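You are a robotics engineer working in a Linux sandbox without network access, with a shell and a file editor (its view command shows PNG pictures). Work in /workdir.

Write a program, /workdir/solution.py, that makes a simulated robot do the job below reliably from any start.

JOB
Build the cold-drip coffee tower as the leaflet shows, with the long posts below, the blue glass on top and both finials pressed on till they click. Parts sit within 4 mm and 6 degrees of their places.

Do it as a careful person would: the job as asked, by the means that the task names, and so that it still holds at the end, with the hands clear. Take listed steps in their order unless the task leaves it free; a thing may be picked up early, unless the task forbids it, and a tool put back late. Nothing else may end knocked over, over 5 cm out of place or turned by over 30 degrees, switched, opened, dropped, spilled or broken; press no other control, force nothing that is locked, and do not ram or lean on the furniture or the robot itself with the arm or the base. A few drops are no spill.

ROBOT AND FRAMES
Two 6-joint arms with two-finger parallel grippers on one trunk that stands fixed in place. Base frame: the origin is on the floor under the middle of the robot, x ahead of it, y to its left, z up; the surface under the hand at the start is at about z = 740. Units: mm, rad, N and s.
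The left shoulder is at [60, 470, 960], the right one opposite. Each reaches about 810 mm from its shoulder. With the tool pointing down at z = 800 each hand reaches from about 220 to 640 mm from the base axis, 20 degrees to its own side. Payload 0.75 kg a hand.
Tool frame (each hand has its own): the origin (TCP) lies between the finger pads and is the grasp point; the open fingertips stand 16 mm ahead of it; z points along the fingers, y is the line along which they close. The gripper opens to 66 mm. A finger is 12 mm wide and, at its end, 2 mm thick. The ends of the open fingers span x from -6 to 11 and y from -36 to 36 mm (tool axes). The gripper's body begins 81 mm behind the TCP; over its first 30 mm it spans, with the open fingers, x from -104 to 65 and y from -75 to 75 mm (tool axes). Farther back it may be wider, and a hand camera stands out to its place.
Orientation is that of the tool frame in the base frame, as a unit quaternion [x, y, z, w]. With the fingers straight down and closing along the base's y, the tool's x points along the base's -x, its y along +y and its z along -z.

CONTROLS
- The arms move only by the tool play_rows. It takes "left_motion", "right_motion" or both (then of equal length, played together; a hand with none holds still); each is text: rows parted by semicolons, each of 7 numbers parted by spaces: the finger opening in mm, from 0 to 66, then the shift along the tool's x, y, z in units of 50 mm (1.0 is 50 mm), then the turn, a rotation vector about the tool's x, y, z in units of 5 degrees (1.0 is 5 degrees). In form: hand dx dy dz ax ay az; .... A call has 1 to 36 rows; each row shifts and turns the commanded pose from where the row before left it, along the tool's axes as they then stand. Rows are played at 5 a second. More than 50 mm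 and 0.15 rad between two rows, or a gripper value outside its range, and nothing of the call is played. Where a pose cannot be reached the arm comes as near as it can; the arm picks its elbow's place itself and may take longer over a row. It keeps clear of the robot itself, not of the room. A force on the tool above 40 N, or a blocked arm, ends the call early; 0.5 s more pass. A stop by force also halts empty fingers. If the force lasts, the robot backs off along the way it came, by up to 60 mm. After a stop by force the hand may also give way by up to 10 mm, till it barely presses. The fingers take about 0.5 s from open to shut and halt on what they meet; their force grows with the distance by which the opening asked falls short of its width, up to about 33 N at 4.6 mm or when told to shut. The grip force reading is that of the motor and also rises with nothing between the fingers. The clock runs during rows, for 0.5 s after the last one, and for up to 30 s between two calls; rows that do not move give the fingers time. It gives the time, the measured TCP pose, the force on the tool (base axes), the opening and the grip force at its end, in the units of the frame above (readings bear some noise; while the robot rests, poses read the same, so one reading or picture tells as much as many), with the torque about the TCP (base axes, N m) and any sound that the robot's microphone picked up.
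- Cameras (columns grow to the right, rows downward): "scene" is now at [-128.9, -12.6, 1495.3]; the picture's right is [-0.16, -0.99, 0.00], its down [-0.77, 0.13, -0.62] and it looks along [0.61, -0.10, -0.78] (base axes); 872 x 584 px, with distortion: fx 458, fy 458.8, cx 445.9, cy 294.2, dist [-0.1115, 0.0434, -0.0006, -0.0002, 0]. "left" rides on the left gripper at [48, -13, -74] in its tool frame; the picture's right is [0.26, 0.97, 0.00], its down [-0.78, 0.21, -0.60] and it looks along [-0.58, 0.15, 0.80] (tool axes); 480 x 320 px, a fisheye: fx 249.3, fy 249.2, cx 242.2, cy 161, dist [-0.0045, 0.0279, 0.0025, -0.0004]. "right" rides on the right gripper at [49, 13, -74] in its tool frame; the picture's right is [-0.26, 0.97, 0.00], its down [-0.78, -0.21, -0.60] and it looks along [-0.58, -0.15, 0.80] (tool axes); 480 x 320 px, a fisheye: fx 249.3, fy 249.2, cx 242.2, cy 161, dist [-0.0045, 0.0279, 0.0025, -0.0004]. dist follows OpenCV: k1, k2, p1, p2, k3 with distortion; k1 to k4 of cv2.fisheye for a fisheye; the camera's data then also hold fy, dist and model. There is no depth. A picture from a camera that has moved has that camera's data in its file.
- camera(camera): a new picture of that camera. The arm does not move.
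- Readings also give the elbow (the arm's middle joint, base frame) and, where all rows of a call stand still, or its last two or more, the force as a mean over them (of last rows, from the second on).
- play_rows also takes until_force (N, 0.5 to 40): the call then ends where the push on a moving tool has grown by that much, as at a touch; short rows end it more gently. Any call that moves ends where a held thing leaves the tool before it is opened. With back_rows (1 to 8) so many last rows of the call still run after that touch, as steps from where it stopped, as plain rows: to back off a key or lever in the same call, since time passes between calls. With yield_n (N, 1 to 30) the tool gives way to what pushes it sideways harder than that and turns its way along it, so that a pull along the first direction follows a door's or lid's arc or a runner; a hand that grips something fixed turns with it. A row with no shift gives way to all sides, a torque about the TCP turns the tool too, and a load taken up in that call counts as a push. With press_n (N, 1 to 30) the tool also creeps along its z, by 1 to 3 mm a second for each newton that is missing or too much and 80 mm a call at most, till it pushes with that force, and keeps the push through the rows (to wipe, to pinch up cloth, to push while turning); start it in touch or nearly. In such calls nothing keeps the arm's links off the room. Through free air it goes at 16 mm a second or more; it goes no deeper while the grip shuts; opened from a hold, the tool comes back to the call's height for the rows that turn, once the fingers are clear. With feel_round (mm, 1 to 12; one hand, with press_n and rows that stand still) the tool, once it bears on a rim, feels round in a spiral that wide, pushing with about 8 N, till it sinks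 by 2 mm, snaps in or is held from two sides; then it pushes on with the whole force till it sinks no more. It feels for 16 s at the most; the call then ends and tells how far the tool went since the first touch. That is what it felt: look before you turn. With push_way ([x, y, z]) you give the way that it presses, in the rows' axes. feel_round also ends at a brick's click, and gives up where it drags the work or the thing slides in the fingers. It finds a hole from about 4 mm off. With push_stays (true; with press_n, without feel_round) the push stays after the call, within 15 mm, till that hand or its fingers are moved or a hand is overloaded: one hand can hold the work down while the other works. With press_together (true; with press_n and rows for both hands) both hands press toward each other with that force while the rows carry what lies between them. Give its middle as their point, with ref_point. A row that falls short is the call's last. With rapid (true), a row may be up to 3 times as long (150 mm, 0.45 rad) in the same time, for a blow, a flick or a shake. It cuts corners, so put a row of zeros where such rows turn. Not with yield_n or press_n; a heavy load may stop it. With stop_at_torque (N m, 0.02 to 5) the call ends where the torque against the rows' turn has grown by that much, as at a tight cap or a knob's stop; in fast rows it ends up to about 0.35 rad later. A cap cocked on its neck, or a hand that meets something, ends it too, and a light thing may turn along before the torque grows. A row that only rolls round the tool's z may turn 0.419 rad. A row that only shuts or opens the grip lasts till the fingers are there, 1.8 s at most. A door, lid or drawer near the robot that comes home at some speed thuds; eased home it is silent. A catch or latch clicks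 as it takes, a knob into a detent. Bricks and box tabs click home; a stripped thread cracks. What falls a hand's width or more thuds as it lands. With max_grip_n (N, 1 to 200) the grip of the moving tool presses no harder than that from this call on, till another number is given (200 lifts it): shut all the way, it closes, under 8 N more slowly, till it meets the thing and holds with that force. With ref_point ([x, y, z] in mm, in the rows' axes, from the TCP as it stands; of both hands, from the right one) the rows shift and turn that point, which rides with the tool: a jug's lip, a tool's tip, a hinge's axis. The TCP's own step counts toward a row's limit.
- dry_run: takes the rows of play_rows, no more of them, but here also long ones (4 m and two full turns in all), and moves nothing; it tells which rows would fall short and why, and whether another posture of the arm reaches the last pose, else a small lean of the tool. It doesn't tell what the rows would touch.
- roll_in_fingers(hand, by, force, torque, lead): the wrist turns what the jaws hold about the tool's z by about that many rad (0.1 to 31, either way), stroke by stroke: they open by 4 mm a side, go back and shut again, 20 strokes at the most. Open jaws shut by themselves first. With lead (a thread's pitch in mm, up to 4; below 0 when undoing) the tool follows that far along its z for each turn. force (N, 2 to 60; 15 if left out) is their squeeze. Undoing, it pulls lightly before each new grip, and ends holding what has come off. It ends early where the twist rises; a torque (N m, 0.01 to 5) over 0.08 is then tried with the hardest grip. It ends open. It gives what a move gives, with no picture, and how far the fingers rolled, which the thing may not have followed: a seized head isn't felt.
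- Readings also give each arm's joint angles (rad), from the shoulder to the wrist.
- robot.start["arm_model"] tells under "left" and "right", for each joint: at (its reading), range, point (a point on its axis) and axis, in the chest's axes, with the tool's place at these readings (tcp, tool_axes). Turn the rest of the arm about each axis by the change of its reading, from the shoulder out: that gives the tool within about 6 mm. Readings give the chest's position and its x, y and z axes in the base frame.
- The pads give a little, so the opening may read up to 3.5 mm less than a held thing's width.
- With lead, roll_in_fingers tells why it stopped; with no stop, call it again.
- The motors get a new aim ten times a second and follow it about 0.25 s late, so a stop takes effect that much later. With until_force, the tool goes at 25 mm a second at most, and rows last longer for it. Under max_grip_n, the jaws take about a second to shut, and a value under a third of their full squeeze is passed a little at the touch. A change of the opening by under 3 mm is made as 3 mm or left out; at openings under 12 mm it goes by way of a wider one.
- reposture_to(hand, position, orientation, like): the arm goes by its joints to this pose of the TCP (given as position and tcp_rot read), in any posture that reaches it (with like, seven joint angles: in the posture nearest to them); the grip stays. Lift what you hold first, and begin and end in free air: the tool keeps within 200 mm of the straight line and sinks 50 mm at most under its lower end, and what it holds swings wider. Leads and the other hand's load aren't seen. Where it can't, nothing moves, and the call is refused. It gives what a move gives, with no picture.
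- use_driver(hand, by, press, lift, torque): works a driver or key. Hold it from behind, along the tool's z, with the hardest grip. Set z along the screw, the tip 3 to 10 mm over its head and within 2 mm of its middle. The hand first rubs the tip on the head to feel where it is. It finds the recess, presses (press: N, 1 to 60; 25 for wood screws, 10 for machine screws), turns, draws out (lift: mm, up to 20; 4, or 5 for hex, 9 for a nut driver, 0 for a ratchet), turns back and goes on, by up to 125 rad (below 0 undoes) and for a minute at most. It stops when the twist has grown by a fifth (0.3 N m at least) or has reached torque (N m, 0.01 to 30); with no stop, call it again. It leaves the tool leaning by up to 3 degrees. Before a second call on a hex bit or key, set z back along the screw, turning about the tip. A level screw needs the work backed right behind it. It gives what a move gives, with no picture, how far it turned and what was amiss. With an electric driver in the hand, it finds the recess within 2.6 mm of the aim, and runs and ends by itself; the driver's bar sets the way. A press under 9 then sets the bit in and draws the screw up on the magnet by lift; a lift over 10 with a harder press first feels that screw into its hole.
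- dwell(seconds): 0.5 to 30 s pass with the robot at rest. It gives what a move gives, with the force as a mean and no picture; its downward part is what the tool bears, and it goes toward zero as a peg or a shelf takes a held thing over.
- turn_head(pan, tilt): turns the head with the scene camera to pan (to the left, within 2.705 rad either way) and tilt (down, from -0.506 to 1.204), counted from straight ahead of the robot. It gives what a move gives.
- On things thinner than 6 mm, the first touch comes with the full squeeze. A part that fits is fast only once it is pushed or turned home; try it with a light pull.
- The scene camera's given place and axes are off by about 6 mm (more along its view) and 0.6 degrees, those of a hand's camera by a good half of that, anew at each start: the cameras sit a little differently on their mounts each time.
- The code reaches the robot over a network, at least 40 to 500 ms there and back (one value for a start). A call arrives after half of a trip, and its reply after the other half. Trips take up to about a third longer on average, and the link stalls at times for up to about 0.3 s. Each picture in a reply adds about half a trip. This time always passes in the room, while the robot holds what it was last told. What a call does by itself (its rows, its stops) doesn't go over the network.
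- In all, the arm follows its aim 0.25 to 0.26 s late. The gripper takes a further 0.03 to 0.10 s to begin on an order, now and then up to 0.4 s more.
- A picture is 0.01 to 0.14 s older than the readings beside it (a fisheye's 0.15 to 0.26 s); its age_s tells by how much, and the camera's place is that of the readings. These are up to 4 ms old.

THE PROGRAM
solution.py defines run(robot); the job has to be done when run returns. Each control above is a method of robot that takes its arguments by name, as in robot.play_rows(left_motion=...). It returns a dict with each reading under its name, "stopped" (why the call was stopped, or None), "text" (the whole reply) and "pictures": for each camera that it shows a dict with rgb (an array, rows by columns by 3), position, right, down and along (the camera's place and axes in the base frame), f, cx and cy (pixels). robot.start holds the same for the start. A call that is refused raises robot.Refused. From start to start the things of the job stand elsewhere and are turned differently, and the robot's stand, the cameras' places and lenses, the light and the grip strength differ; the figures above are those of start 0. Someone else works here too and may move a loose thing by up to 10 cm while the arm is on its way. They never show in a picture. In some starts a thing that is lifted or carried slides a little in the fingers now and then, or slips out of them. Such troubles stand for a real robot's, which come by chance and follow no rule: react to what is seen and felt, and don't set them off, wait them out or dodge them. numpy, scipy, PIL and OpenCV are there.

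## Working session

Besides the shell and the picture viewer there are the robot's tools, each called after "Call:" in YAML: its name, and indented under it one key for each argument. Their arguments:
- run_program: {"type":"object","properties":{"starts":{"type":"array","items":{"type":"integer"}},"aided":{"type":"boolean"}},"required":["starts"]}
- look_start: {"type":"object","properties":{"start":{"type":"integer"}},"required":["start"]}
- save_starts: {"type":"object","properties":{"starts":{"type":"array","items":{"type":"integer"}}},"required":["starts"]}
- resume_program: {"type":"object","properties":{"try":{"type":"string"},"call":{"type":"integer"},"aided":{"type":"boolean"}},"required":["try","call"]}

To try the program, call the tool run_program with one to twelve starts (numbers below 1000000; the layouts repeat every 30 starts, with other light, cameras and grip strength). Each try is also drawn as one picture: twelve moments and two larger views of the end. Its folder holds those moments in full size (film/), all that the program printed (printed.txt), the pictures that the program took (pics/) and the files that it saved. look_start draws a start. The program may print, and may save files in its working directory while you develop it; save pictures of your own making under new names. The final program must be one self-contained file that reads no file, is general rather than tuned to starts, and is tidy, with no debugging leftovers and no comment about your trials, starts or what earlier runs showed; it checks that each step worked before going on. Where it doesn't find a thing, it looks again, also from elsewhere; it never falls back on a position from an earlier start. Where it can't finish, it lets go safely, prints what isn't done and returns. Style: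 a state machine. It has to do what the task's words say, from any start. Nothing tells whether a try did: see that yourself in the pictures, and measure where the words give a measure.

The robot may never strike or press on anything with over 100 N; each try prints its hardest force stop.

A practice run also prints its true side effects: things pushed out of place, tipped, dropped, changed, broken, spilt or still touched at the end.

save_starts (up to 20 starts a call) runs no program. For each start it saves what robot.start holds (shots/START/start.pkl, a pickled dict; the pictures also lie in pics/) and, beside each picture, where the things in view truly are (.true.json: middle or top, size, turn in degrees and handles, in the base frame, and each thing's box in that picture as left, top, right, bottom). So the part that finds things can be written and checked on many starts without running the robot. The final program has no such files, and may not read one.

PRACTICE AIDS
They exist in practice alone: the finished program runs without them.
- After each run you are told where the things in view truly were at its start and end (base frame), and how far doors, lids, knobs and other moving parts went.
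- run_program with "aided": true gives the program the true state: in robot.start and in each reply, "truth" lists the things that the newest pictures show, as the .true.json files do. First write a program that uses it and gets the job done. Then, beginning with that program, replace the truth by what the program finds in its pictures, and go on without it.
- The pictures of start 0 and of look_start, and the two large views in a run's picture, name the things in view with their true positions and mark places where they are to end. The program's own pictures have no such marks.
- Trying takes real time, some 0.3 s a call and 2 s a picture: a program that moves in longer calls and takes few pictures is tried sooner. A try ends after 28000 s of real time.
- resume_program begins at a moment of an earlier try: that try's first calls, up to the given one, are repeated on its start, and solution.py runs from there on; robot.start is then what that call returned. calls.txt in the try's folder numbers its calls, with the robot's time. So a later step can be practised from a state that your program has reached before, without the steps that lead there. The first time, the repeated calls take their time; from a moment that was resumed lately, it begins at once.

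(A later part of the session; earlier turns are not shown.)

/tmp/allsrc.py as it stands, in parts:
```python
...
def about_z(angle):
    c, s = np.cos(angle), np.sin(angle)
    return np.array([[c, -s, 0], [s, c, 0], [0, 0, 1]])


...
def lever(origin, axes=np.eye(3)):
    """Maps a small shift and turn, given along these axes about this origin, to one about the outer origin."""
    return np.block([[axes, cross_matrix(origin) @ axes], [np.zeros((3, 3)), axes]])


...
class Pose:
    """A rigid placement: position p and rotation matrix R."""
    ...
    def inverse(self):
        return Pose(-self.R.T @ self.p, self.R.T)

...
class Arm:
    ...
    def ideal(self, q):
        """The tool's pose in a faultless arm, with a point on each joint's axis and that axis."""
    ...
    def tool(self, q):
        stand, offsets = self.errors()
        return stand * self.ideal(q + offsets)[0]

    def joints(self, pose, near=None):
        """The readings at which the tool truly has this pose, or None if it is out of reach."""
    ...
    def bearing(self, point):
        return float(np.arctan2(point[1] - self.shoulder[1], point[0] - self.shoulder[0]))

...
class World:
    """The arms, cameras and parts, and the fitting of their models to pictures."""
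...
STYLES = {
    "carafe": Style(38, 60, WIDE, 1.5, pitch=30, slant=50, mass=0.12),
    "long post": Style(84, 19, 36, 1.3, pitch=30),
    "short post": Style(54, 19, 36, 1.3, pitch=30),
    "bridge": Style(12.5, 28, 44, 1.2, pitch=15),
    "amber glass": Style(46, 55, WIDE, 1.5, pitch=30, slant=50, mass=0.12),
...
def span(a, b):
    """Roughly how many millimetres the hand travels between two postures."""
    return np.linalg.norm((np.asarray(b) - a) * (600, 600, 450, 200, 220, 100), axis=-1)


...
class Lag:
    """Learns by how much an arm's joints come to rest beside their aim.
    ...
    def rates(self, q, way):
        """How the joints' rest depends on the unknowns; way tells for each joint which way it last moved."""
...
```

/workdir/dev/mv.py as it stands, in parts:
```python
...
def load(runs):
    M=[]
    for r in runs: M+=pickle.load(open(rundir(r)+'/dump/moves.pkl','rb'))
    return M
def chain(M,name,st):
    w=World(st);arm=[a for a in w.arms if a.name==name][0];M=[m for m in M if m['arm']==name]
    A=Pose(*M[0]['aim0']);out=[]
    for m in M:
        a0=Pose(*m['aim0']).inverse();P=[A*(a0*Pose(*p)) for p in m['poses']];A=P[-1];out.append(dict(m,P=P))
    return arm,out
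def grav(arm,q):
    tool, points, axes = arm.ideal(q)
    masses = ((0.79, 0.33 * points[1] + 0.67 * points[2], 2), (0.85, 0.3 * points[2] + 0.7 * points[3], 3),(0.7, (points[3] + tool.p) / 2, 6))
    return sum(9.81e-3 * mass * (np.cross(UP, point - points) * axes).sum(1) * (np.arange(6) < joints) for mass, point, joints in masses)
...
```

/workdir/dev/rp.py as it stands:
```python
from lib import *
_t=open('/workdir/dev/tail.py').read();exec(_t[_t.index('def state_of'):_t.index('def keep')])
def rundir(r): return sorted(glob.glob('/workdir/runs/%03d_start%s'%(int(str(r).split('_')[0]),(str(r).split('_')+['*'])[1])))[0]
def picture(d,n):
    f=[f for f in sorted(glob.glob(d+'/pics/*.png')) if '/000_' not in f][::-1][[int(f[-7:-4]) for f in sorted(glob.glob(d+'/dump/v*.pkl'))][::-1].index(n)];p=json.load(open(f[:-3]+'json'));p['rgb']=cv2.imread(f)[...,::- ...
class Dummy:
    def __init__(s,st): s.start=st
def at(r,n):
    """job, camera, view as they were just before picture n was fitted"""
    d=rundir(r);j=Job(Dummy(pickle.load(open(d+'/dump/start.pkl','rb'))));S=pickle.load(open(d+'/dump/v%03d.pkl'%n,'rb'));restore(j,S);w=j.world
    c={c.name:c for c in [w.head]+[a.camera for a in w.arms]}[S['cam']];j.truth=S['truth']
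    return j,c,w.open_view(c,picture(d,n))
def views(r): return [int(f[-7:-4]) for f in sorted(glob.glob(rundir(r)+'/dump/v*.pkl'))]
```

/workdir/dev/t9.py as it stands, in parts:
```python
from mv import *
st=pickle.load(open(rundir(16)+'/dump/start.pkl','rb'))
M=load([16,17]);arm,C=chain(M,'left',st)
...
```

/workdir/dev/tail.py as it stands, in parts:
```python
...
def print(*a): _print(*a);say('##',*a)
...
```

```bash
cd /workdir && cat > dev/t10.py <<'E'
from mv import *
np.set_printoptions(precision=1,suppress=True,linewidth=220,formatter={'float':lambda v:'%5.1f'%v})
st,LOG=pickle.load(open(rundir(18)+'/log.pkl','rb'));w=World(st)
def refine(arm,r):
    q=np.delete(np.array(r[arm.name+'_joint angles']),2);tool,pts,ax=arm.ideal(q)
    J=np.cross(ax,tool.p-pts).T;return q+J.T@np.linalg.solve(J@J.T+200**2*np.eye(3),np.array(r[arm.name+'_position'])-tool.p)
def data(arm):
    rp=arm.read_pose;A0=Pose(rp.p+(0,0,8),np.diag([-1.,1,-1]))
    def conv(X): return [(t,arm.joints(X*arm.ideal(P[arm.name][-1])[0],P[arm.name][-1]),refine(arm,r),P[arm.name],r) for t,P,r in LOG]
    return conv(A0*rp.inverse())
if __name__=='__main__':
  for arm in w.arms[:1]:
    print(arm.read_pose.p,LOG[0][1][arm.name][-1]);last=None
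    for t,a,q,P,r in data(arm)[:100]:
        if last is not None: print('%-5s%d da'%(t,len(P)),(a-last[0])*1e3,'dq',(q-last[1])*1e3,'lead',(a-q)*1e3,np.array(r[arm.name+'_wrist_force']),np.array(r[arm.name+'_wrist_torque'])*10)
        last=a,q
E
cd dev; export OMP_NUM_THREADS=1; python3 t10.py
```

```text
[376.6 328.1 990.3] [  0.7   0.5   1.4   0.0   0.7   0.0]
pre  4 da [-40.1 -40.2  40.1 -39.1 -39.9  39.4] dq [-37.7 -12.0  25.7 -35.9 -44.2  32.0] lead [  0.3 -39.5  -2.5  -8.5   3.1   7.6] [  8.7  -6.0  -0.2] [  0.3   2.0   0.0]
pre  4 da [ 40.1  40.2 -40.1  39.1  39.9 -39.4] dq [ 39.3  10.9 -24.3  30.8  34.1 -35.0] lead [  1.1 -10.1 -18.4  -0.3   8.9   3.2] [ -7.6   5.8  -2.0] [ -0.8  -1.7  -0.1]
rest 1 da [  0.0   0.0   0.0   0.0   0.0   0.0] dq [ -0.3   1.4  -2.0   6.9   2.6  -4.0] lead [  1.3 -11.5 -16.4  -7.2   6.3   7.2] [ -6.4   5.2  -2.0] [ -0.7  -1.5   0.0]
rest 1 da [  0.0   0.0   0.0   0.0   0.0   0.0] dq [  0.0   0.0  -0.3   0.0  -0.2   0.0] lead [  1.3 -11.6 -16.1  -7.2   6.5   7.2] [ -5.1   5.0  -1.2] [ -0.8  -1.8  -0.2]
rest 1 da [  0.0   0.0   0.0   0.0   0.0   0.0] dq [ -0.1   0.4  -1.1  -0.0   0.5   0.0] lead [  1.4 -12.0 -15.0  -7.2   6.0   7.2] [ -5.2   5.0  -1.3] [ -0.6  -1.3   0.0]
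step 1 da [  1.5   3.0  -3.0   2.1   2.1  -2.1] dq [  0.0   1.5  -0.4   0.0  -0.1   0.0] lead [  2.9 -10.5 -17.6  -5.2   8.2   5.1] [ -5.5   4.9  -0.6] [ -0.9  -1.1   0.0]
step 1 da [  1.5   3.0  -3.0   2.1   2.1  -2.1] dq [  0.1   1.2  -1.1   0.0   0.5   0.0] lead [  4.3  -8.7 -19.5  -3.1   9.8   3.1] [ -3.7   5.3  -0.4] [ -0.1   0.8   0.0]
step 1 da [  1.5   3.0  -3.0   2.1   2.1  -2.1] dq [  1.9   5.9  -5.6  -0.0   3.6   0.0] lead [  3.9 -11.6 -16.9  -1.0   8.3   1.0] [ -7.3   7.0  -1.6] [ -1.5  -1.0   0.2]
step 1 da [  1.5   3.0  -3.0   2.1   2.1  -2.1] dq [  2.9   1.4  -1.6  -1.8   1.1   0.0] lead [  2.5  -9.9 -18.2   2.9   9.2  -1.1] [ -6.3   5.7  -1.9] [ -1.1  -0.9   0.0]
step 1 da [  1.5   3.0  -3.0   2.1   2.1  -2.1] dq [  0.6   5.9  -6.2  11.9   5.5 -10.0] lead [  3.4 -12.8 -15.1  -7.0   5.8   6.8] [ -7.2   6.6  -1.2] [ -0.6  -1.8  -0.2]
step 1 da [  1.5   3.0  -3.0   2.1   2.1  -2.1] dq [  0.7   3.5  -1.7   0.1   0.4   0.0] lead [  4.3 -13.3 -16.4  -5.1   7.5   4.7] [ -7.0   5.4  -1.3] [ -0.7  -0.8   0.0]
rest 2 da [  0.0   0.0   0.0   0.0   0.0   0.0] dq [  0.1   0.2  -0.9   0.0   0.0   0.0] lead [  4.1 -13.5 -15.5  -5.1   7.5   4.7] [ -6.2   5.8  -1.2] [ -0.5  -0.4  -0.1]
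rest 2 da [  0.0   0.0   0.0   0.0   0.0   0.0] dq [  0.1   0.1  -0.4   0.0  -0.3   0.0] lead [  4.0 -13.6 -15.2  -5.1   7.8   4.7] [ -6.0   5.2  -0.8] [ -0.7  -0.7   0.2]
step 1 da [ -1.5  -3.0   3.0  -2.1  -2.1   2.1] dq [  0.1   0.4  -1.1   0.0   0.5   0.0] lead [  2.4 -17.1 -11.1  -7.2   5.2   6.8] [ -4.8   4.0  -1.5] [ -1.3  -1.3  -0.1]
step 1 da [ -1.5  -3.0   3.0  -2.1  -2.1   2.1] dq [ -0.0  -0.1  -0.1  -0.0   1.0   0.0] lead [  0.9 -19.9  -8.0  -9.3   2.1   8.9] [ -2.6   2.2  -0.2] [  0.4   1.0   0.5]
step 1 da [ -1.5  -3.0   3.0  -2.1  -2.1   2.1] dq [ -0.5  -0.1   0.1  -1.1  -4.9   0.0] lead [ -0.1 -22.8  -5.1 -10.2   4.9  11.0] [  4.9  -3.5   2.3] [  1.4   1.7  -0.1]
step 1 da [ -1.5  -3.0   3.0  -2.1  -2.1   2.1] dq [  0.1  -0.1   0.9  -7.0  -3.8   9.0] lead [ -1.7 -25.8  -3.0  -5.3   6.6   4.1] [  5.2  -3.7   1.2] [  0.8   2.0  -0.2]
step 1 da [ -1.5  -3.0   3.0  -2.1  -2.1   2.1] dq [ -1.7   0.2   2.0  -0.2  -1.4   0.0] lead [ -1.4 -29.0  -2.0  -7.2   5.9   6.1] [  5.8  -5.6   1.6] [  0.5   1.0   0.1]
step 1 da [ -1.5  -3.0   3.0  -2.1  -2.1   2.1] dq [ -0.7  -0.5   1.2  -0.2  -0.4   0.0] lead [ -2.2 -31.5  -0.2  -9.1   4.2   8.2] [  4.6  -4.4   1.2] [  0.7   0.4   0.3]
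step 1 da [ -1.5  -3.0   3.0  -2.1  -2.1   2.1] dq [  0.1  -0.4   3.9  -7.0   0.1   6.0] lead [ -3.7 -34.1  -1.1  -4.2   2.0   4.3] [  6.6  -5.8   0.7] [  0.1   0.9   0.0]
step 1 da [ -1.5  -3.0   3.0  -2.1  -2.1   2.1] dq [ -3.8  -0.5   0.9   0.0   0.2   0.0] lead [ -1.4 -36.6   1.0  -6.3  -0.3   6.4] [  5.8  -5.2   0.3] [  0.4   0.1   0.2]
step 1 da [ -1.5  -3.0   3.0  -2.1  -2.1   2.1] dq [ -2.1  -0.1   5.1  -1.8  -6.9   2.0] lead [ -0.8 -39.4  -1.1  -6.6   4.5   6.5] [  8.3  -6.5  -0.1] [  0.8   1.1   0.2]
step 1 da [ -1.5  -3.0   3.0  -2.1  -2.1   2.1] dq [ -0.1  -1.0   4.1  -2.0  -4.3   2.0] lead [ -2.2 -41.4  -2.2  -6.6   6.7   6.5] [  6.0  -5.1  -1.5] [  0.4   0.3  -0.1]
step 1 da [ -1.5  -3.0   3.0  -2.1  -2.1   2.1] dq [ -2.0  -3.9   1.2   0.0   0.5   0.0] lead [ -1.7 -40.5  -0.4  -8.7   4.1   8.6] [  7.1  -7.3  -0.2] [ -0.2  -0.6   0.6]
step 1 da [ -1.5  -3.0   3.0  -2.1  -2.1   2.1] dq [ -0.8  -2.7   1.0 -14.2  -0.5  10.0] lead [ -2.4 -40.9   1.6   3.4   2.5   0.7] [  7.1  -5.4  -0.6] [ -1.3  -0.4  -0.1]
step 1 da [ -1.5  -3.0   3.0  -2.1  -2.1   2.1] dq [ -1.1  -1.1   0.4   6.2   0.0  -5.0] lead [ -2.8 -42.8   4.1  -4.9   0.3   7.8] [  7.3  -6.0  -0.7] [ -0.2  -1.4  -0.1]
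step 1 da [ -1.5  -3.0   3.0  -2.1  -2.1   2.1] dq [ -1.4  -6.8   7.2  -3.9  -2.9   4.0] lead [ -2.9 -39.0  -0.0  -3.1   1.2   5.9] [  7.8  -7.1  -0.4] [  0.7   1.4  -0.1]
step 1 da [ -1.5  -3.0   3.0  -2.1  -2.1   2.1] dq [ -1.9  -1.7   1.9  -0.2  -0.5   0.0] lead [ -2.5 -40.4   1.0  -4.9  -0.4   7.9] [  5.7  -6.2  -0.8] [  0.9   1.1  -0.2]
step 1 da [ -1.5  -3.0   3.0  -2.1  -2.1   2.1] dq [ -1.7  -4.6   3.9  -2.9  -1.9   5.0] lead [ -2.3 -38.8   0.1  -4.1  -0.6   5.0] [  8.3  -7.0   0.2] [  0.3   1.7  -0.1]
rest 2 da [  0.0   0.0   0.0   0.0   0.0   0.0] dq [ -0.2  -0.3   0.8  -0.0  -1.4   0.0] lead [ -2.1 -38.5  -0.7  -4.0   0.8   5.0] [  8.3  -6.3  -0.5] [  1.0   1.2   0.1]
rest 2 da [  0.0   0.0   0.0   0.0   0.0   0.0] dq [ -0.0  -0.8   0.6  -0.0   0.1   0.0] lead [ -2.0 -37.7  -1.3  -4.0   0.7   5.0] [  7.9  -6.0   0.7] [  0.7   1.7   0.1]
step 1 da [  1.5   3.0  -3.0   2.1   2.1  -2.1] dq [  0.2  -0.1   1.4  -4.0  -1.4   3.0] lead [ -0.8 -34.6  -5.7   2.0   4.2  -0.1] [  7.4  -6.6   0.7] [  0.4   1.7   0.2]
step 1 da [  1.5   3.0  -3.0   2.1   2.1  -2.1] dq [ -0.1  -0.5   2.6  12.0  -2.2 -14.0] lead [  0.9 -31.1 -11.3  -7.9   8.4  11.9] [  2.0  -1.3  -2.1] [ -0.6  -2.0  -0.1]
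step 1 da [  1.5   3.0  -3.0   2.1   2.1  -2.1] dq [ -0.4  -0.3  -0.1   1.9   0.0   0.0] lead [  2.7 -27.8 -14.2  -7.8  10.5   9.8] [  0.7  -0.6  -2.6] [ -0.8  -1.1  -0.1]
step 1 da [  1.5   3.0  -3.0   2.1   2.1  -2.1] dq [  1.6   0.3  -1.3  -7.1   5.4   4.0] lead [  2.6 -25.2 -15.9   1.4   7.2   3.7] [ -1.8   1.9  -2.3] [ -1.6  -1.4   0.0]
step 1 da [  1.5   3.0  -3.0   2.1   2.1  -2.1] dq [  2.6  -0.3  -0.3  -1.6  -0.1   5.0] lead [  1.5 -21.9 -18.6   5.1   9.5  -3.4] [ -2.7   1.8  -1.9] [ -0.8  -0.5   0.1]
step 1 da [  1.5   3.0  -3.0   2.1   2.1  -2.1] dq [  1.7   0.0  -3.6  15.9   3.6 -14.0] lead [  1.3 -18.9 -18.0  -8.8   8.0   8.5] [ -4.8   3.2  -1.7] [ -1.1  -1.0   0.2]
step 1 da [  1.5   3.0  -3.0   2.1   2.1  -2.1] dq [ -0.4  -0.0  -1.5  -7.1   0.4   4.0] lead [  3.2 -15.8 -19.5   0.4   9.7   2.5] [ -5.5   4.5  -1.9] [ -0.5   0.5   0.5]
step 1 da [  1.5   3.0  -3.0   2.1   2.1  -2.1] dq [  0.3  -0.3  -5.3   5.1   2.8  -7.0] lead [  4.4 -12.6 -17.2  -2.6   9.0   7.4] [ -5.7   5.0  -1.2] [ -0.6  -2.2  -0.2]
step 1 da [  1.5   3.0  -3.0   2.1   2.1  -2.1] dq [  1.9   2.1  -3.8   2.0   2.1   0.0] lead [  4.0 -11.6 -16.4  -2.5   8.9   5.3] [ -7.7   6.2  -1.2] [ -1.1  -1.8  -0.2]
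step 1 da [  1.5   3.0  -3.0   2.1   2.1  -2.1] dq [  3.3   0.6  -0.8  -1.9  -0.0   1.0] lead [  2.2  -9.3 -18.6   1.5  11.1   2.2] [ -5.4   4.4  -0.8] [ -0.7  -0.1  -0.3]
step 1 da [  1.5   3.0  -3.0   2.1   2.1  -2.1] dq [  0.3   8.2 -11.0   4.1  12.2  -5.0] lead [  3.4 -14.4 -10.6  -0.5   0.9   5.1] [ -6.5   5.6  -1.7] [ -0.9  -1.9   0.1]
step 1 da [  1.5   3.0  -3.0   2.1   2.1  -2.1] dq [  2.9   1.0  -1.9  -0.3   1.8   2.0] lead [  2.0 -12.4 -11.7   1.8   1.2   1.1] [ -4.6   4.0  -0.2] [  0.1  -0.3   0.0]
step 1 da [  1.5   3.0  -3.0   2.1   2.1  -2.1] dq [  1.4   3.2  -0.2  -0.1  -0.2   0.0] lead [  2.0 -12.6 -14.6   4.0   3.5  -1.0] [ -5.5   4.7  -1.2] [  0.1   0.4   0.3]
step 1 da [  1.5   3.0  -3.0   2.1   2.1  -2.1] dq [  0.0   1.9  -1.0   7.0  -0.0  -7.0] lead [  3.5 -11.5 -16.5  -0.9   5.6   3.9] [ -5.8   5.7  -1.3] [  0.6   0.0   0.0]
step 1 da [  1.5   3.0  -3.0   2.1   2.1  -2.1] dq [  1.2   1.1  -0.7   0.0  -0.2   0.0] lead [  3.8  -9.6 -18.9   1.1   7.9   1.8] [ -6.2   3.9  -0.5] [  0.9   0.9   0.1]
step 1 da [  1.5   3.0  -3.0   2.1   2.1  -2.1] dq [  2.1   4.1  -1.7   3.0  -0.1  -3.0] lead [  3.3 -10.7 -20.1   0.2  10.1   2.7] [ -7.3   4.8  -0.8] [ -0.2  -0.6   0.1]
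rest 2 da [  0.0   0.0   0.0   0.0   0.0   0.0] dq [  0.0   1.0  -1.7   0.0   0.5   0.0] lead [  3.2 -11.7 -18.5   0.2   9.6   2.7] [ -6.0   5.2  -1.0] [  0.1  -0.4  -0.1]
rest 2 da [  0.0   0.0   0.0   0.0   0.0   0.0] dq [  0.1  -0.0  -0.4   0.0  -0.3   0.0] lead [  3.1 -11.7 -18.1   0.1   9.9   2.7] [ -6.0   4.3  -0.6] [  0.1  -0.2   0.2]
rnd  4 da [-49.9 -64.7   9.8  15.3 -49.9 -14.8] dq [-46.5 -35.7  -1.4  14.1 -40.0 -14.0] lead [ -0.3 -40.8  -6.9   1.3  -0.1   1.9] [  4.6  -3.0  -1.2] [  1.7   1.3   0.1]
rest 2 da [  0.0   0.0   0.0   0.0   0.0   0.0] dq [  0.1  -0.4  -0.3   0.0  -0.1   0.0] lead [ -0.5 -40.4  -6.6   1.2   0.0   1.9] [  3.8  -3.6  -1.5] [  1.2   0.8  -0.3]
rnd  6 da [ 49.8  64.0  66.6  29.4  49.4 -14.4] dq [ 48.5  39.7  52.9  29.9  49.0 -14.0] lead [  0.8 -16.1   7.2   0.8   0.4   1.5] [  0.4  -0.4   1.6] [ -1.5  -1.3   0.0]
rest 2 da [  0.0   0.0   0.0   0.0   0.0   0.0] dq [  0.2   0.8   1.9   0.0   0.4   0.0] lead [  0.5 -16.9   5.2   0.7   0.0   1.5] [  1.6  -1.4   4.1] [  1.2   1.3  -0.2]
rnd  4 da [-14.8 -18.8 -66.1  -7.6  30.3 -15.5] dq [-12.8  -1.3 -40.5  -5.2  17.0 -14.0] lead [ -1.5 -34.3 -20.4  -1.7  13.3  -0.0] [ -1.1   1.1  -2.6] [ -0.9  -1.5   0.1]
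rest 2 da [  0.0   0.0   0.0   0.0   0.0   0.0] dq [ -0.1  -0.2  -1.0  -0.0   0.1   0.0] lead [ -1.4 -34.1 -19.4  -1.6  13.3  -0.0] [ -0.4   0.4  -3.7] [ -1.1  -1.1   0.2]
rnd  6 da [-29.8 -64.4 -11.4 -29.5 -14.6  29.5] dq [-27.5 -56.8 -15.6 -26.9  -1.8  22.0] lead [ -3.7 -41.7 -15.2  -4.2   0.4   7.5] [ -0.3  -0.7  -3.9] [  0.3   1.2   0.0]
rest 2 da [  0.0   0.0   0.0   0.0   0.0   0.0] dq [ -0.6  -1.5  -0.3  -0.1  -0.4   0.0] lead [ -3.1 -40.3 -14.9  -4.1   0.8   7.5] [  1.3  -1.3  -2.7] [  0.9   1.1   0.0]
rnd  4 da [ 15.1  10.6 -19.7  29.3 -15.0  50.6] dq [  7.2  -0.2 -21.4  27.1 -15.3  46.0] lead [  4.7 -29.5 -13.1  -1.9   1.0  12.1] [ -2.6   2.4  -3.7] [ -0.7  -1.7  -0.2]
rest 2 da [  0.0   0.0   0.0   0.0   0.0   0.0] dq [  1.5   0.1  -1.6   0.1   0.3   3.0] lead [  3.2 -29.5 -11.5  -2.0   0.8   9.1] [ -2.8   2.8  -2.1] [ -1.1  -1.2  -0.1]
rnd  8 da [ 50.2  19.8 -19.7  -8.8  15.1  30.2] dq [ 53.8   1.1 -11.9  -9.3   5.4  37.0] lead [ -0.4 -10.8 -19.3  -1.6  10.5   2.3] [ -5.4   4.6  -1.9] [  0.7   0.0  -0.4]
rest 2 da [  0.0   0.0   0.0   0.0   0.0   0.0] dq [  0.0   0.1  -0.3   0.0  -0.2   0.0] lead [ -0.4 -10.9 -19.1  -1.6  10.7   2.3] [ -4.7   2.6  -1.4] [  0.6  -0.1  -0.1]
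rnd  2 da [-30.4  38.0  40.2 -29.2 -50.2 -50.5] dq [-30.1  40.6  16.0 -25.6 -35.2 -47.0] lead [ -0.8 -13.4   5.2  -5.2  -4.4  -1.1] [  1.8  -0.2   2.4] [  0.8   1.7   0.4]
rest 2 da [  0.0   0.0   0.0   0.0   0.0   0.0] dq [ -0.0   0.4   3.0  -0.0  -2.1  -2.0] lead [ -0.7 -13.8   2.2  -5.2  -2.3   0.9] [  1.6  -0.5   1.7] [  0.5   1.5   0.2]
rnd  4 da [ 50.2  11.0 -39.6  48.5  15.0   9.0] dq [ 48.5   7.0 -14.0  39.9  -0.0   3.0] lead [  1.0  -9.8 -23.4   3.4  12.7   6.9] [ -6.8   5.8  -1.3] [ -0.4  -1.0   0.1]
rest 2 da [  0.0   0.0   0.0   0.0   0.0   0.0] dq [  0.1   0.5  -1.4   0.0   0.3   0.0] lead [  0.8 -10.3 -22.0   3.4  12.4   6.9] [ -6.2   5.6  -1.2] [ -0.4  -0.9   0.0]
rnd  6 da [-15.3  18.8  39.9 -13.9  49.8   7.3] dq [-13.0  21.3  19.0  -5.2  53.8   7.0] lead [ -1.4 -12.8  -1.1  -5.3   8.5   7.3] [ -1.7   0.5   2.2] [ -1.5  -1.2  -0.1]
rest 2 da [  0.0   0.0   0.0   0.0   0.0   0.0] dq [ -0.2   0.5   0.4  -0.1   0.1   0.0] lead [ -1.2 -13.3  -1.5  -5.3   8.3   7.3] [ -0.3   0.0   1.0] [ -1.2  -0.7   0.0]
rnd  8 da [-15.0  10.6 -39.4 -29.8 -49.8 -50.4] dq [-13.2  11.8 -30.2 -34.8 -43.1 -41.0] lead [ -3.0 -14.5 -10.7  -0.3   1.6  -2.1] [ -2.9   2.8   0.9] [  0.5   1.7  -0.1]
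rest 2 da [  0.0   0.0   0.0   0.0   0.0   0.0] dq [ -0.2   0.1  -0.3  -0.0  -0.2   0.0] lead [ -2.8 -14.6 -10.5  -0.2   1.8  -2.1] [ -2.2   3.1   0.1] [  0.4   1.7   0.6]
rnd  6 da [ 50.2 -19.4  39.2 -31.2 -49.9   8.6] dq [ 44.8   1.5  24.5 -32.0 -45.6   5.0] lead [  2.6 -35.5   4.3   0.6  -2.5   1.5] [  6.5  -4.1   0.4] [  0.3   1.0   0.4]
rest 2 da [  0.0   0.0   0.0   0.0   0.0   0.0] dq [  0.1  -0.6   0.6   0.0   0.0   0.0] lead [  2.5 -34.9   3.7   0.6  -2.6   1.5] [  4.8  -3.7   0.3] [  0.5   1.2  -0.3]
rnd  6 da [ -8.3  38.4  20.4   8.5  29.7  49.8] dq [ -4.2  16.2  22.4   9.2  20.6  43.0] lead [ -1.6 -12.8   1.6  -0.0   6.6   8.2] [  0.4   0.7   1.4] [ -1.7  -0.5  -0.1]
rest 2 da [  0.0   0.0   0.0   0.0   0.0   0.0] dq [ -0.1   0.7   0.3  -0.0   0.3   0.0] lead [ -1.5 -13.4   1.3  -0.0   6.3   8.2] [ -0.2  -0.4   1.9] [ -1.6  -1.0  -0.2]
rnd  4 da [-15.0 -10.3 -10.7 -14.2  50.1  14.3] dq [-16.7  -1.1   2.0  -3.1  46.0  13.0] lead [  0.2 -22.6 -11.3 -11.0  10.4   9.6] [ -0.3   0.8  -0.9] [ -1.5  -1.1  -0.3]
rest 2 da [  0.0   0.0   0.0   0.0   0.0   0.0] dq [ -0.1   0.0  -0.5  -0.0   0.7   0.0] lead [  0.3 -22.6 -10.9 -11.0   9.8   9.6] [ -1.0   0.9  -0.7] [ -1.4  -0.9  -0.2]
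rnd  4 da [-30.1 -19.9  39.3 -14.0  29.9  -8.5] dq [-30.5  -0.4  23.2 -15.9  32.2  -7.0] lead [  0.7 -42.1   5.3  -9.2   7.5   8.0] [  7.9  -5.5  -1.9] [ -0.9  -1.3   0.0]
rest 2 da [  0.0   0.0   0.0   0.0   0.0   0.0] dq [ -0.1  -0.9   1.3  -0.0  -0.1   0.0] lead [  0.8 -41.2   4.1  -9.2   7.6   8.0] [  6.6  -5.8  -2.2] [ -1.0  -1.4   0.2]
rnd  4 da [  8.3 -18.6 -66.2  49.3  15.2  30.6] dq [  5.4 -18.8 -46.4  42.1  17.7  29.0] lead [  3.7 -40.9 -15.7  -2.0   5.2   9.6] [  1.2  -0.4  -3.9] [ -0.8  -1.9  -0.5]
rest 2 da [  0.0   0.0   0.0   0.0   0.0   0.0] dq [  0.1  -0.5  -0.6   0.0  -0.6   0.0] lead [  3.7 -40.4 -15.1  -2.0   5.7   9.6] [  1.4  -0.7  -4.1] [ -0.6  -1.6  -0.4]
rnd  2 da [-49.9 -64.7   9.8   8.6  -7.9 -15.2] dq [-45.9 -62.0   0.8   4.8  -3.5  -5.0] lead [ -0.4 -43.2  -6.1   1.9   1.4  -0.6] [  4.8  -3.1  -1.0] [  0.7   0.3   0.2]
rest 2 da [  0.0   0.0   0.0   0.0   0.0   0.0] dq [  0.3  -2.4   0.3   2.1   0.3   0.0] lead [ -0.6 -40.8  -6.4  -0.2   1.1  -0.6] [  5.9  -4.7  -0.8] [  0.9   0.9   0.0]
rnd  4 da [ 50.3 -10.1  10.3  13.7  -8.0  15.8] dq [ 45.0 -11.3   6.0  15.0 -10.5   7.0] lead [  4.6 -39.5  -2.1  -1.5   3.6   8.2] [  7.6  -6.3   0.6] [  1.4   1.1  -0.3]
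rest 2 da [  0.0   0.0   0.0   0.0   0.0   0.0] dq [  0.1  -1.2   1.5   0.0  -0.6   2.0] lead [  4.5 -38.4  -3.5  -1.5   4.2   6.2] [  7.5  -5.3   0.6] [  1.2   0.9   0.2]
rnd  4 da [ 30.0  39.2 -39.2  14.2 -15.0 -14.6] dq [ 31.5   8.2 -20.6  10.9 -13.5  -5.0] lead [  3.0  -7.3 -22.0   1.8   2.7  -3.4] [ -5.5   5.4   0.3] [  1.9   1.2   0.2]
rest 2 da [  0.0   0.0   0.0   0.0   0.0   0.0] dq [  0.1   0.0  -0.4   0.0  -0.3   0.0] lead [  2.9  -7.3 -21.6   1.8   3.0  -3.4] [ -5.4   5.8  -0.8] [  1.5   0.9  -0.1]
rnd  4 da [ -8.0 -19.8  39.4 -15.2 -50.1 -29.8] dq [ -4.7   0.3  19.1  -3.7 -50.0 -35.0] lead [ -0.4 -27.4  -1.4  -9.7   3.0   1.8] [  5.4  -5.2   2.0] [  0.9   1.6   0.3]
rest 2 da [  0.0   0.0   0.0   0.0   0.0   0.0] dq [ -0.1   0.0   0.2  -0.0   0.1   0.0] lead [ -0.3 -27.4  -1.5  -9.6   2.9   1.8] [  4.8  -4.5   1.6] [  0.7   1.5   0.5]
rnd  4 da [-30.3  38.6 -19.2 -48.3  50.1  28.5] dq [-27.5  20.4   0.1 -55.3  41.2  28.0] lead [ -3.1  -9.2 -20.8  -2.5  11.7   2.4] [ -5.5   5.6  -0.9] [ -1.6  -0.8   0.0]
rest 2 da [  0.0   0.0   0.0   0.0   0.0   0.0] dq [  0.1  -0.0  -0.2  -2.0  -0.1   0.0] lead [ -3.2  -9.2 -20.6  -0.6  11.8   2.4] [ -4.7   4.8  -1.9] [ -0.6  -0.2  -0.2]
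rnd  6 da [ 15.0 -10.9  65.7 -29.9  14.9 -50.2] dq [  9.2   1.1  49.8 -25.0  16.5 -51.0] lead [  2.6 -21.2  -4.6  -5.5  10.2   3.2] [  4.8  -3.3   0.5] [  0.1  -0.4  -0.3]
rest 2 da [  0.0   0.0   0.0   0.0   0.0   0.0] dq [ -0.0   0.1   0.3  -0.0   0.2   0.0] lead [  2.6 -21.3  -4.9  -5.5  10.1   3.2] [  3.8  -2.6   0.9] [ -0.1  -0.6   0.0]
rnd  6 da [  7.6  64.2  20.6  14.7 -30.4 -14.6] dq [  8.4  52.6  18.3   5.8 -24.4  -9.0] lead [  1.9  -9.7  -2.6   3.4   4.1  -2.5] [  1.9  -1.4   2.8] [  1.4   1.3   0.0]
rest 2 da [  0.0   0.0   0.0   0.0   0.0   0.0] dq [  0.1   0.5   0.2   0.0   0.0   0.0] lead [  1.8 -10.2  -2.8   3.4   4.0  -2.5] [  1.4  -0.6   3.1] [  1.0   1.2  -0.1]
rnd  4 da [-49.9 -19.0 -66.0   8.9   8.2 -50.6] dq [-45.8  -0.0 -54.6  17.5   9.6 -57.0] lead [ -2.3 -29.2 -14.3  -5.3   2.7   4.0] [ -3.1   0.9  -2.1] [  0.2  -0.6  -0.3]
rest 2 da [  0.0   0.0   0.0   0.0   0.0   0.0] dq [ -0.1   0.1  -1.5  -0.0   0.4   0.0] lead [ -2.3 -29.2 -12.8  -5.2   2.3   4.0] [ -3.0   1.9  -1.8] [  0.2  -0.4   0.2]
rnd  8 da [ 30.0  39.2 -39.1  14.4   8.0  15.3] dq [ 23.5  26.1 -44.0   8.6  10.2  14.0] lead [  4.2 -16.1  -7.9   0.5   0.0   5.3] [ -7.5   5.9  -1.8] [ -1.1  -1.4  -0.2]
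rest 2 da [  0.0   0.0   0.0   0.0   0.0   0.0] dq [  0.0  -0.1  -0.3   0.0  -0.2   0.0] lead [  4.2 -16.0  -7.6   0.5   0.2   5.3] [ -6.3   5.4  -1.0] [ -0.9  -1.8  -0.4]
rnd  4 da [ 50.1 -19.6  65.5  29.0  29.8  15.9] dq [ 51.0   1.2  54.4  28.0  21.5  17.0] lead [  3.3 -36.9   3.6   1.5   8.5   4.2] [  7.0  -6.3  -0.4] [ -0.5  -1.7  -0.3]
rest 2 da [  0.0   0.0   0.0   0.0   0.0   0.0] dq [ -0.4   0.5   3.5  -0.1   0.2   2.0] lead [  3.7 -37.4   0.0   1.5   8.3   2.2] [  6.6  -6.6  -0.5] [ -0.1  -0.9   0.2]
```

```bash
cd /workdir && cat > dev/t11.py <<'E'
from t10 import *
for arm in w.arms:
    D=data(arm);R=[]
    for i in range(1,len(D)-1):
        t,a,q,P,r=D[i]
        if t=='rnd': R.append(((q-D[i-1][2])*1e3,(a-q)*1e3,(a-D[i+1][2])*1e3,len(P),np.abs(P[-1]-P[-2]).max()==0,(np.diff(P,axis=0)[np.flatnonzero(np.abs(np.diff(P,axis=0)).max(1))[-1]])*1e3))
    dq,l0,l1,n,still,v=map(np.array,zip(*R))
    print(arm.name,'G',grav(arm,D[5][2]),'q',D[5][2])
    for name,l,sel in (('all',l1,n>0),('nostill',l0,~still),('still',l0,still)):
      o=[]
      for j in range(6):
        p,m=sel&(dq[:,j]>4),sel&(dq[:,j]<-4)
        o.append('f%4.1f c%5.1f s%3.1f'%((l[p,j].mean()-l[m,j].mean())/2,(l[p,j].mean()+l[m,j].mean())/2,np.r_[l[p,j]-l[p,j].mean(),l[m,j]-l[m,j].mean()].std()))
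      print('%-8s'%name,' | '.join(o))
    # speed dependence
    for j in range(6):
        s=np.abs(dq[:,j])>4;X=np.c_[np.ones(s.sum()),np.sign(dq[s,j]),v[s,j]];b=np.linalg.lstsq(X,l1[s,j],rcond=None)[0];print('   j',j+1,b*[1,1,10],(l1[s,j]-X@b).std().round(1),end='')
    print()
    # cartesian scatter
    s=(np.abs(dq)>4)[:,:3].all(1);E=np.zeros_like(l1)
    for j in range(6):
        X=np.c_[np.ones(len(dq)),np.sign(dq[:,j])];k=np.abs(dq[:,j])>2;E[:,j]=(l1[:,j]-X@np.linalg.lstsq(X[k],l1[k,j],rcond=None)[0])*k
    tool,pts,ax=arm.ideal(D[5][2]);J=np.cross(ax,tool.p-pts);print('cart sd',(E[s]@J@about_z(arm.bearing(tool.p))/1e3).std(0));print(np.corrcoef(E[s].T))
E
cd dev; export OMP_NUM_THREADS=1; python3 t11.py
```

```text
left G [  0.0   7.8   4.1   0.0   0.4   0.0] q [  0.7   0.4   1.4  -0.0   0.7  -0.0]
all      f 1.7 c  0.5 s1.5 | f13.4 c-26.4 s2.0 | f 6.7 c -7.8 s4.1 | f 1.4 c -2.6 s2.9 | f 2.3 c  4.4 s3.3 | f 2.0 c  4.3 s3.3
nostill  f 1.9 c  0.4 s1.6 | f14.3 c-26.4 s2.0 | f 7.9 c -8.2 s4.3 | f 1.6 c -3.1 s3.1 | f 3.0 c  4.5 s3.1 | f 2.2 c  5.0 s3.6
still    f 1.5 c  0.7 s1.4 | f13.4 c-27.1 s2.1 | f 6.7 c -6.8 s4.4 | f 1.7 c -1.6 s2.6 | f 1.8 c  3.8 s3.9 | f 2.0 c  3.0 s2.6
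   j 1 [  0.3   2.5  -1.1] 1.3   j 2 [-26.4  13.3   0.1] 2.0   j 3 [ -7.8   5.5   1.2] 3.9   j 4 [ -2.6   0.7   1.1] 2.8   j 5 [  4.6   1.7   0.8] 3.3   j 6 [  4.4   1.0   1.6] 3.2
cart sd [  0.8   0.7   1.0]
[[  1.0   0.1  -0.4  -0.4   0.2   0.4]
 [  0.1   1.0  -0.8   0.2   0.6  -0.1]
 [ -0.4  -0.8   1.0   0.0  -0.7  -0.3]
 [ -0.4   0.2   0.0   1.0   0.1  -0.7]
 [  0.2   0.6  -0.7   0.1   1.0   0.1]
 [  0.4  -0.1  -0.3  -0.7   0.1   1.0]]
right G [  0.0   6.3   3.8  -0.0   0.1  -0.0] q [  0.6   0.2   1.6   0.0   1.1  -0.0]
all      f 2.6 c  2.6 s1.4 | f12.1 c-18.7 s1.7 | f 4.7 c  2.2 s2.4 | f 2.3 c -7.0 s2.5 | f 2.7 c -4.1 s2.5 | f 1.7 c  9.8 s2.7
nostill  f 2.8 c  2.5 s1.4 | f12.4 c-19.1 s1.8 | f 5.3 c  2.8 s2.5 | f 3.2 c -7.3 s2.4 | f 3.1 c -4.4 s2.5 | f 2.0 c  9.9 s2.9
still    f 2.7 c  2.8 s1.4 | f12.8 c-18.4 s1.7 | f 5.0 c  0.8 s2.0 | f 1.7 c -6.8 s2.4 | f 2.8 c -3.7 s2.6 | f 1.4 c  9.4 s2.2
   j 1 [  2.6   2.8  -0.3] 1.3   j 2 [-18.8  11.9   0.2] 1.7   j 3 [  2.2   4.4   0.3] 2.3   j 4 [ -7.0   2.0   0.5] 2.5   j 5 [ -4.1   2.3   0.5] 2.4   j 6 [  9.9   1.3   0.7] 2.7
cart sd [  0.5   0.5   0.5]
[[  1.0  -0.1  -0.1  -0.4  -0.1   0.6]
 [ -0.1   1.0  -0.8   0.1   0.6  -0.1]
 [ -0.1  -0.8   1.0   0.0  -0.7  -0.1]
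 [ -0.4   0.1   0.0   1.0  -0.1  -0.3]
 [ -0.1   0.6  -0.7  -0.1   1.0   0.2]
 [  0.6  -0.1  -0.1  -0.3   0.2   1.0]]
```

```bash
cd /workdir && cat > dev/t12.py <<'E'
from t10 import *
from scipy.optimize import minimize
def seqs():
    S=[]
    for arm in w.arms:
        D=data(arm);L=[];last=D[0][2]
        for i in range(1,len(D)-1):
            t,a,q,P,r=D[i]
            if t=='rnd':
                q=D[i+1][2];L.append((arm.ideal(a)[0],q,last,0.));last=q
            elif D[i+1][0]=='rnd': last=q
        S.append((arm,L[:45]))
    st=pickle.load(open(rundir(16)+'/dump/start.pkl','rb'));M=load([16,17])
    for name in('left','right'):
        arm,C=chain(M,name,st);L=[];last=C[0]['q0']
        for m in C:
            if 'goal' in m: L.append((m['P'][-1],m['q'],last,STYLES[m['held']].mass if m['held'] else 0.,m['way']))
            last=m['q']
        S.append((arm,L))
    return S
S=seqs();PRE=[]
for arm,L in S:
    lag=Lag(arm);P=[];way=np.zeros(6)
    for aim,q,last,mass,*wy in L:
        way=wy[0] if wy else np.clip(way+(q-last)/.002,-1,1)
        qa=arm.joints(aim,q);tool,pts,ax=arm.ideal(q);J=np.c_[np.cross(ax,tool.p-pts),ax].T
        P.append((lag.rates(q,way),q-qa,way,span(q,last),mass,J,q,np.abs(q-last)))
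    PRE.append((arm,P))
def evaluate(p,verbose=False,priors=None):
    d0,d1,n0,n1,sp,sr,aimd=np.exp(p);nll=0;E=[]
    for arm,P in PRE:
        b=Lag(arm).belief;m,C=b.mean.copy(),b.cov.copy();C[:6,:6]*=1;C[:6,:6]+=lever(arm.read_pose.p)@np.diag([9,9,9,1e-4,1e-4,1e-4])@lever(arm.read_pose.p).T
        if priors is not None: m[6:15]=np.array(priors)/1000
        for k,(H,y,way,trav,mass,J,q,mv) in enumerate(P):
            m[19]=mass;f=min(1,trav/300);C[20:,20:]+=np.eye(6)*(1e-3*(d0+d1*f))**2
            Ji=np.linalg.inv(J);X=Ji@np.diag([sp**2]*3+[(sr*1e-3)**2]*3)@Ji.T
            Lv=lever(arm.ideal(q)[0].p);C[:6,:6]+=aimd**2*Lv@np.diag([1]*3+[4e-6]*3)@Lv.T
            R=np.diag((1e-3*(n0+n1*f)+.01*(np.abs(way)<1))**2)+X
            Sg=H@C@H.T+R;r=y-H@m;K=C@H.T@np.linalg.inv(Sg);m+=K@r;C-=K@H@C
            if k>1:
                nll+=.5*np.linalg.slogdet(Sg*1e6)[1]+6*np.log(1+r@np.linalg.solve(Sg,r)/6)
                if trav<80 and k>3: E.append(J[:3]@(r*(np.abs(way)>=1)))
        if verbose: print(m[6:19]*1e3)
    if verbose: E=np.array(E);print('rms',np.sqrt((E**2).mean(0)),'xy median',np.median(np.hypot(*E.T[:2])),nll)
    return nll
np.set_printoptions(formatter={'float':lambda v:'%5.2f'%v})
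p0=np.log([.4,1.5,.9,1.5,.01,.01,.001]);evaluate(p0,True)
pr=[2.3,2,2,2,3,2.5,1.6,1.2,7]
f=minimize(lambda p:evaluate(p,False,pr),np.log([.3,1,.9,1,.4,2,.1]),method='Powell',options=dict(maxfev=300,xtol=.05));print(np.exp(f.x));evaluate(f.x,True,pr)
E
cd dev; export OMP_NUM_THREADS=1; time python3 t12.py
```

```text
[ 1.77  3.28  2.58  1.78  2.44  1.79  0.99  0.85  6.99  5.34  2.62 19.04 11.96]
[ 2.35  2.87  2.44  2.32  2.96  1.64  1.17  0.42  5.75  3.15  2.27 16.88  6.55]
[ 2.70  4.66  6.87  2.27  2.89  3.11  1.24 -0.20  0.95  2.53  2.03  6.32  4.31]
[ 1.93  4.56  4.96  0.15  0.79  2.71  1.27 -0.23  0.99  0.60  5.02  9.69  4.01]
rms [ 0.89  0.96  3.51] xy median 0.9663374385620077 2667.3468896530553
[ 0.00  0.00  1.72  0.00  0.59  1.44  0.06]
[ 1.98  0.90  2.14  1.77  1.92  2.12  1.12  1.00  6.96  3.25  2.38 16.92  4.96]
[ 2.51  1.19  1.22  2.16  2.53  1.85  1.39  0.66  6.71  2.84  2.22 16.56  5.52]
[ 2.45  2.11  6.00  0.89  2.92  2.02  1.50  0.15  3.40  2.59  1.74 15.95  7.49]
[ 1.39  1.51  2.43  1.52  1.91  2.78  1.58  0.85  4.98  1.41  4.80 13.63  4.77]
rms [ 0.81  0.88  3.11] xy median 0.8225993518799042 2058.178489322628
real	0m5.405s
user	0m5.245s
sys	0m0.088s
```

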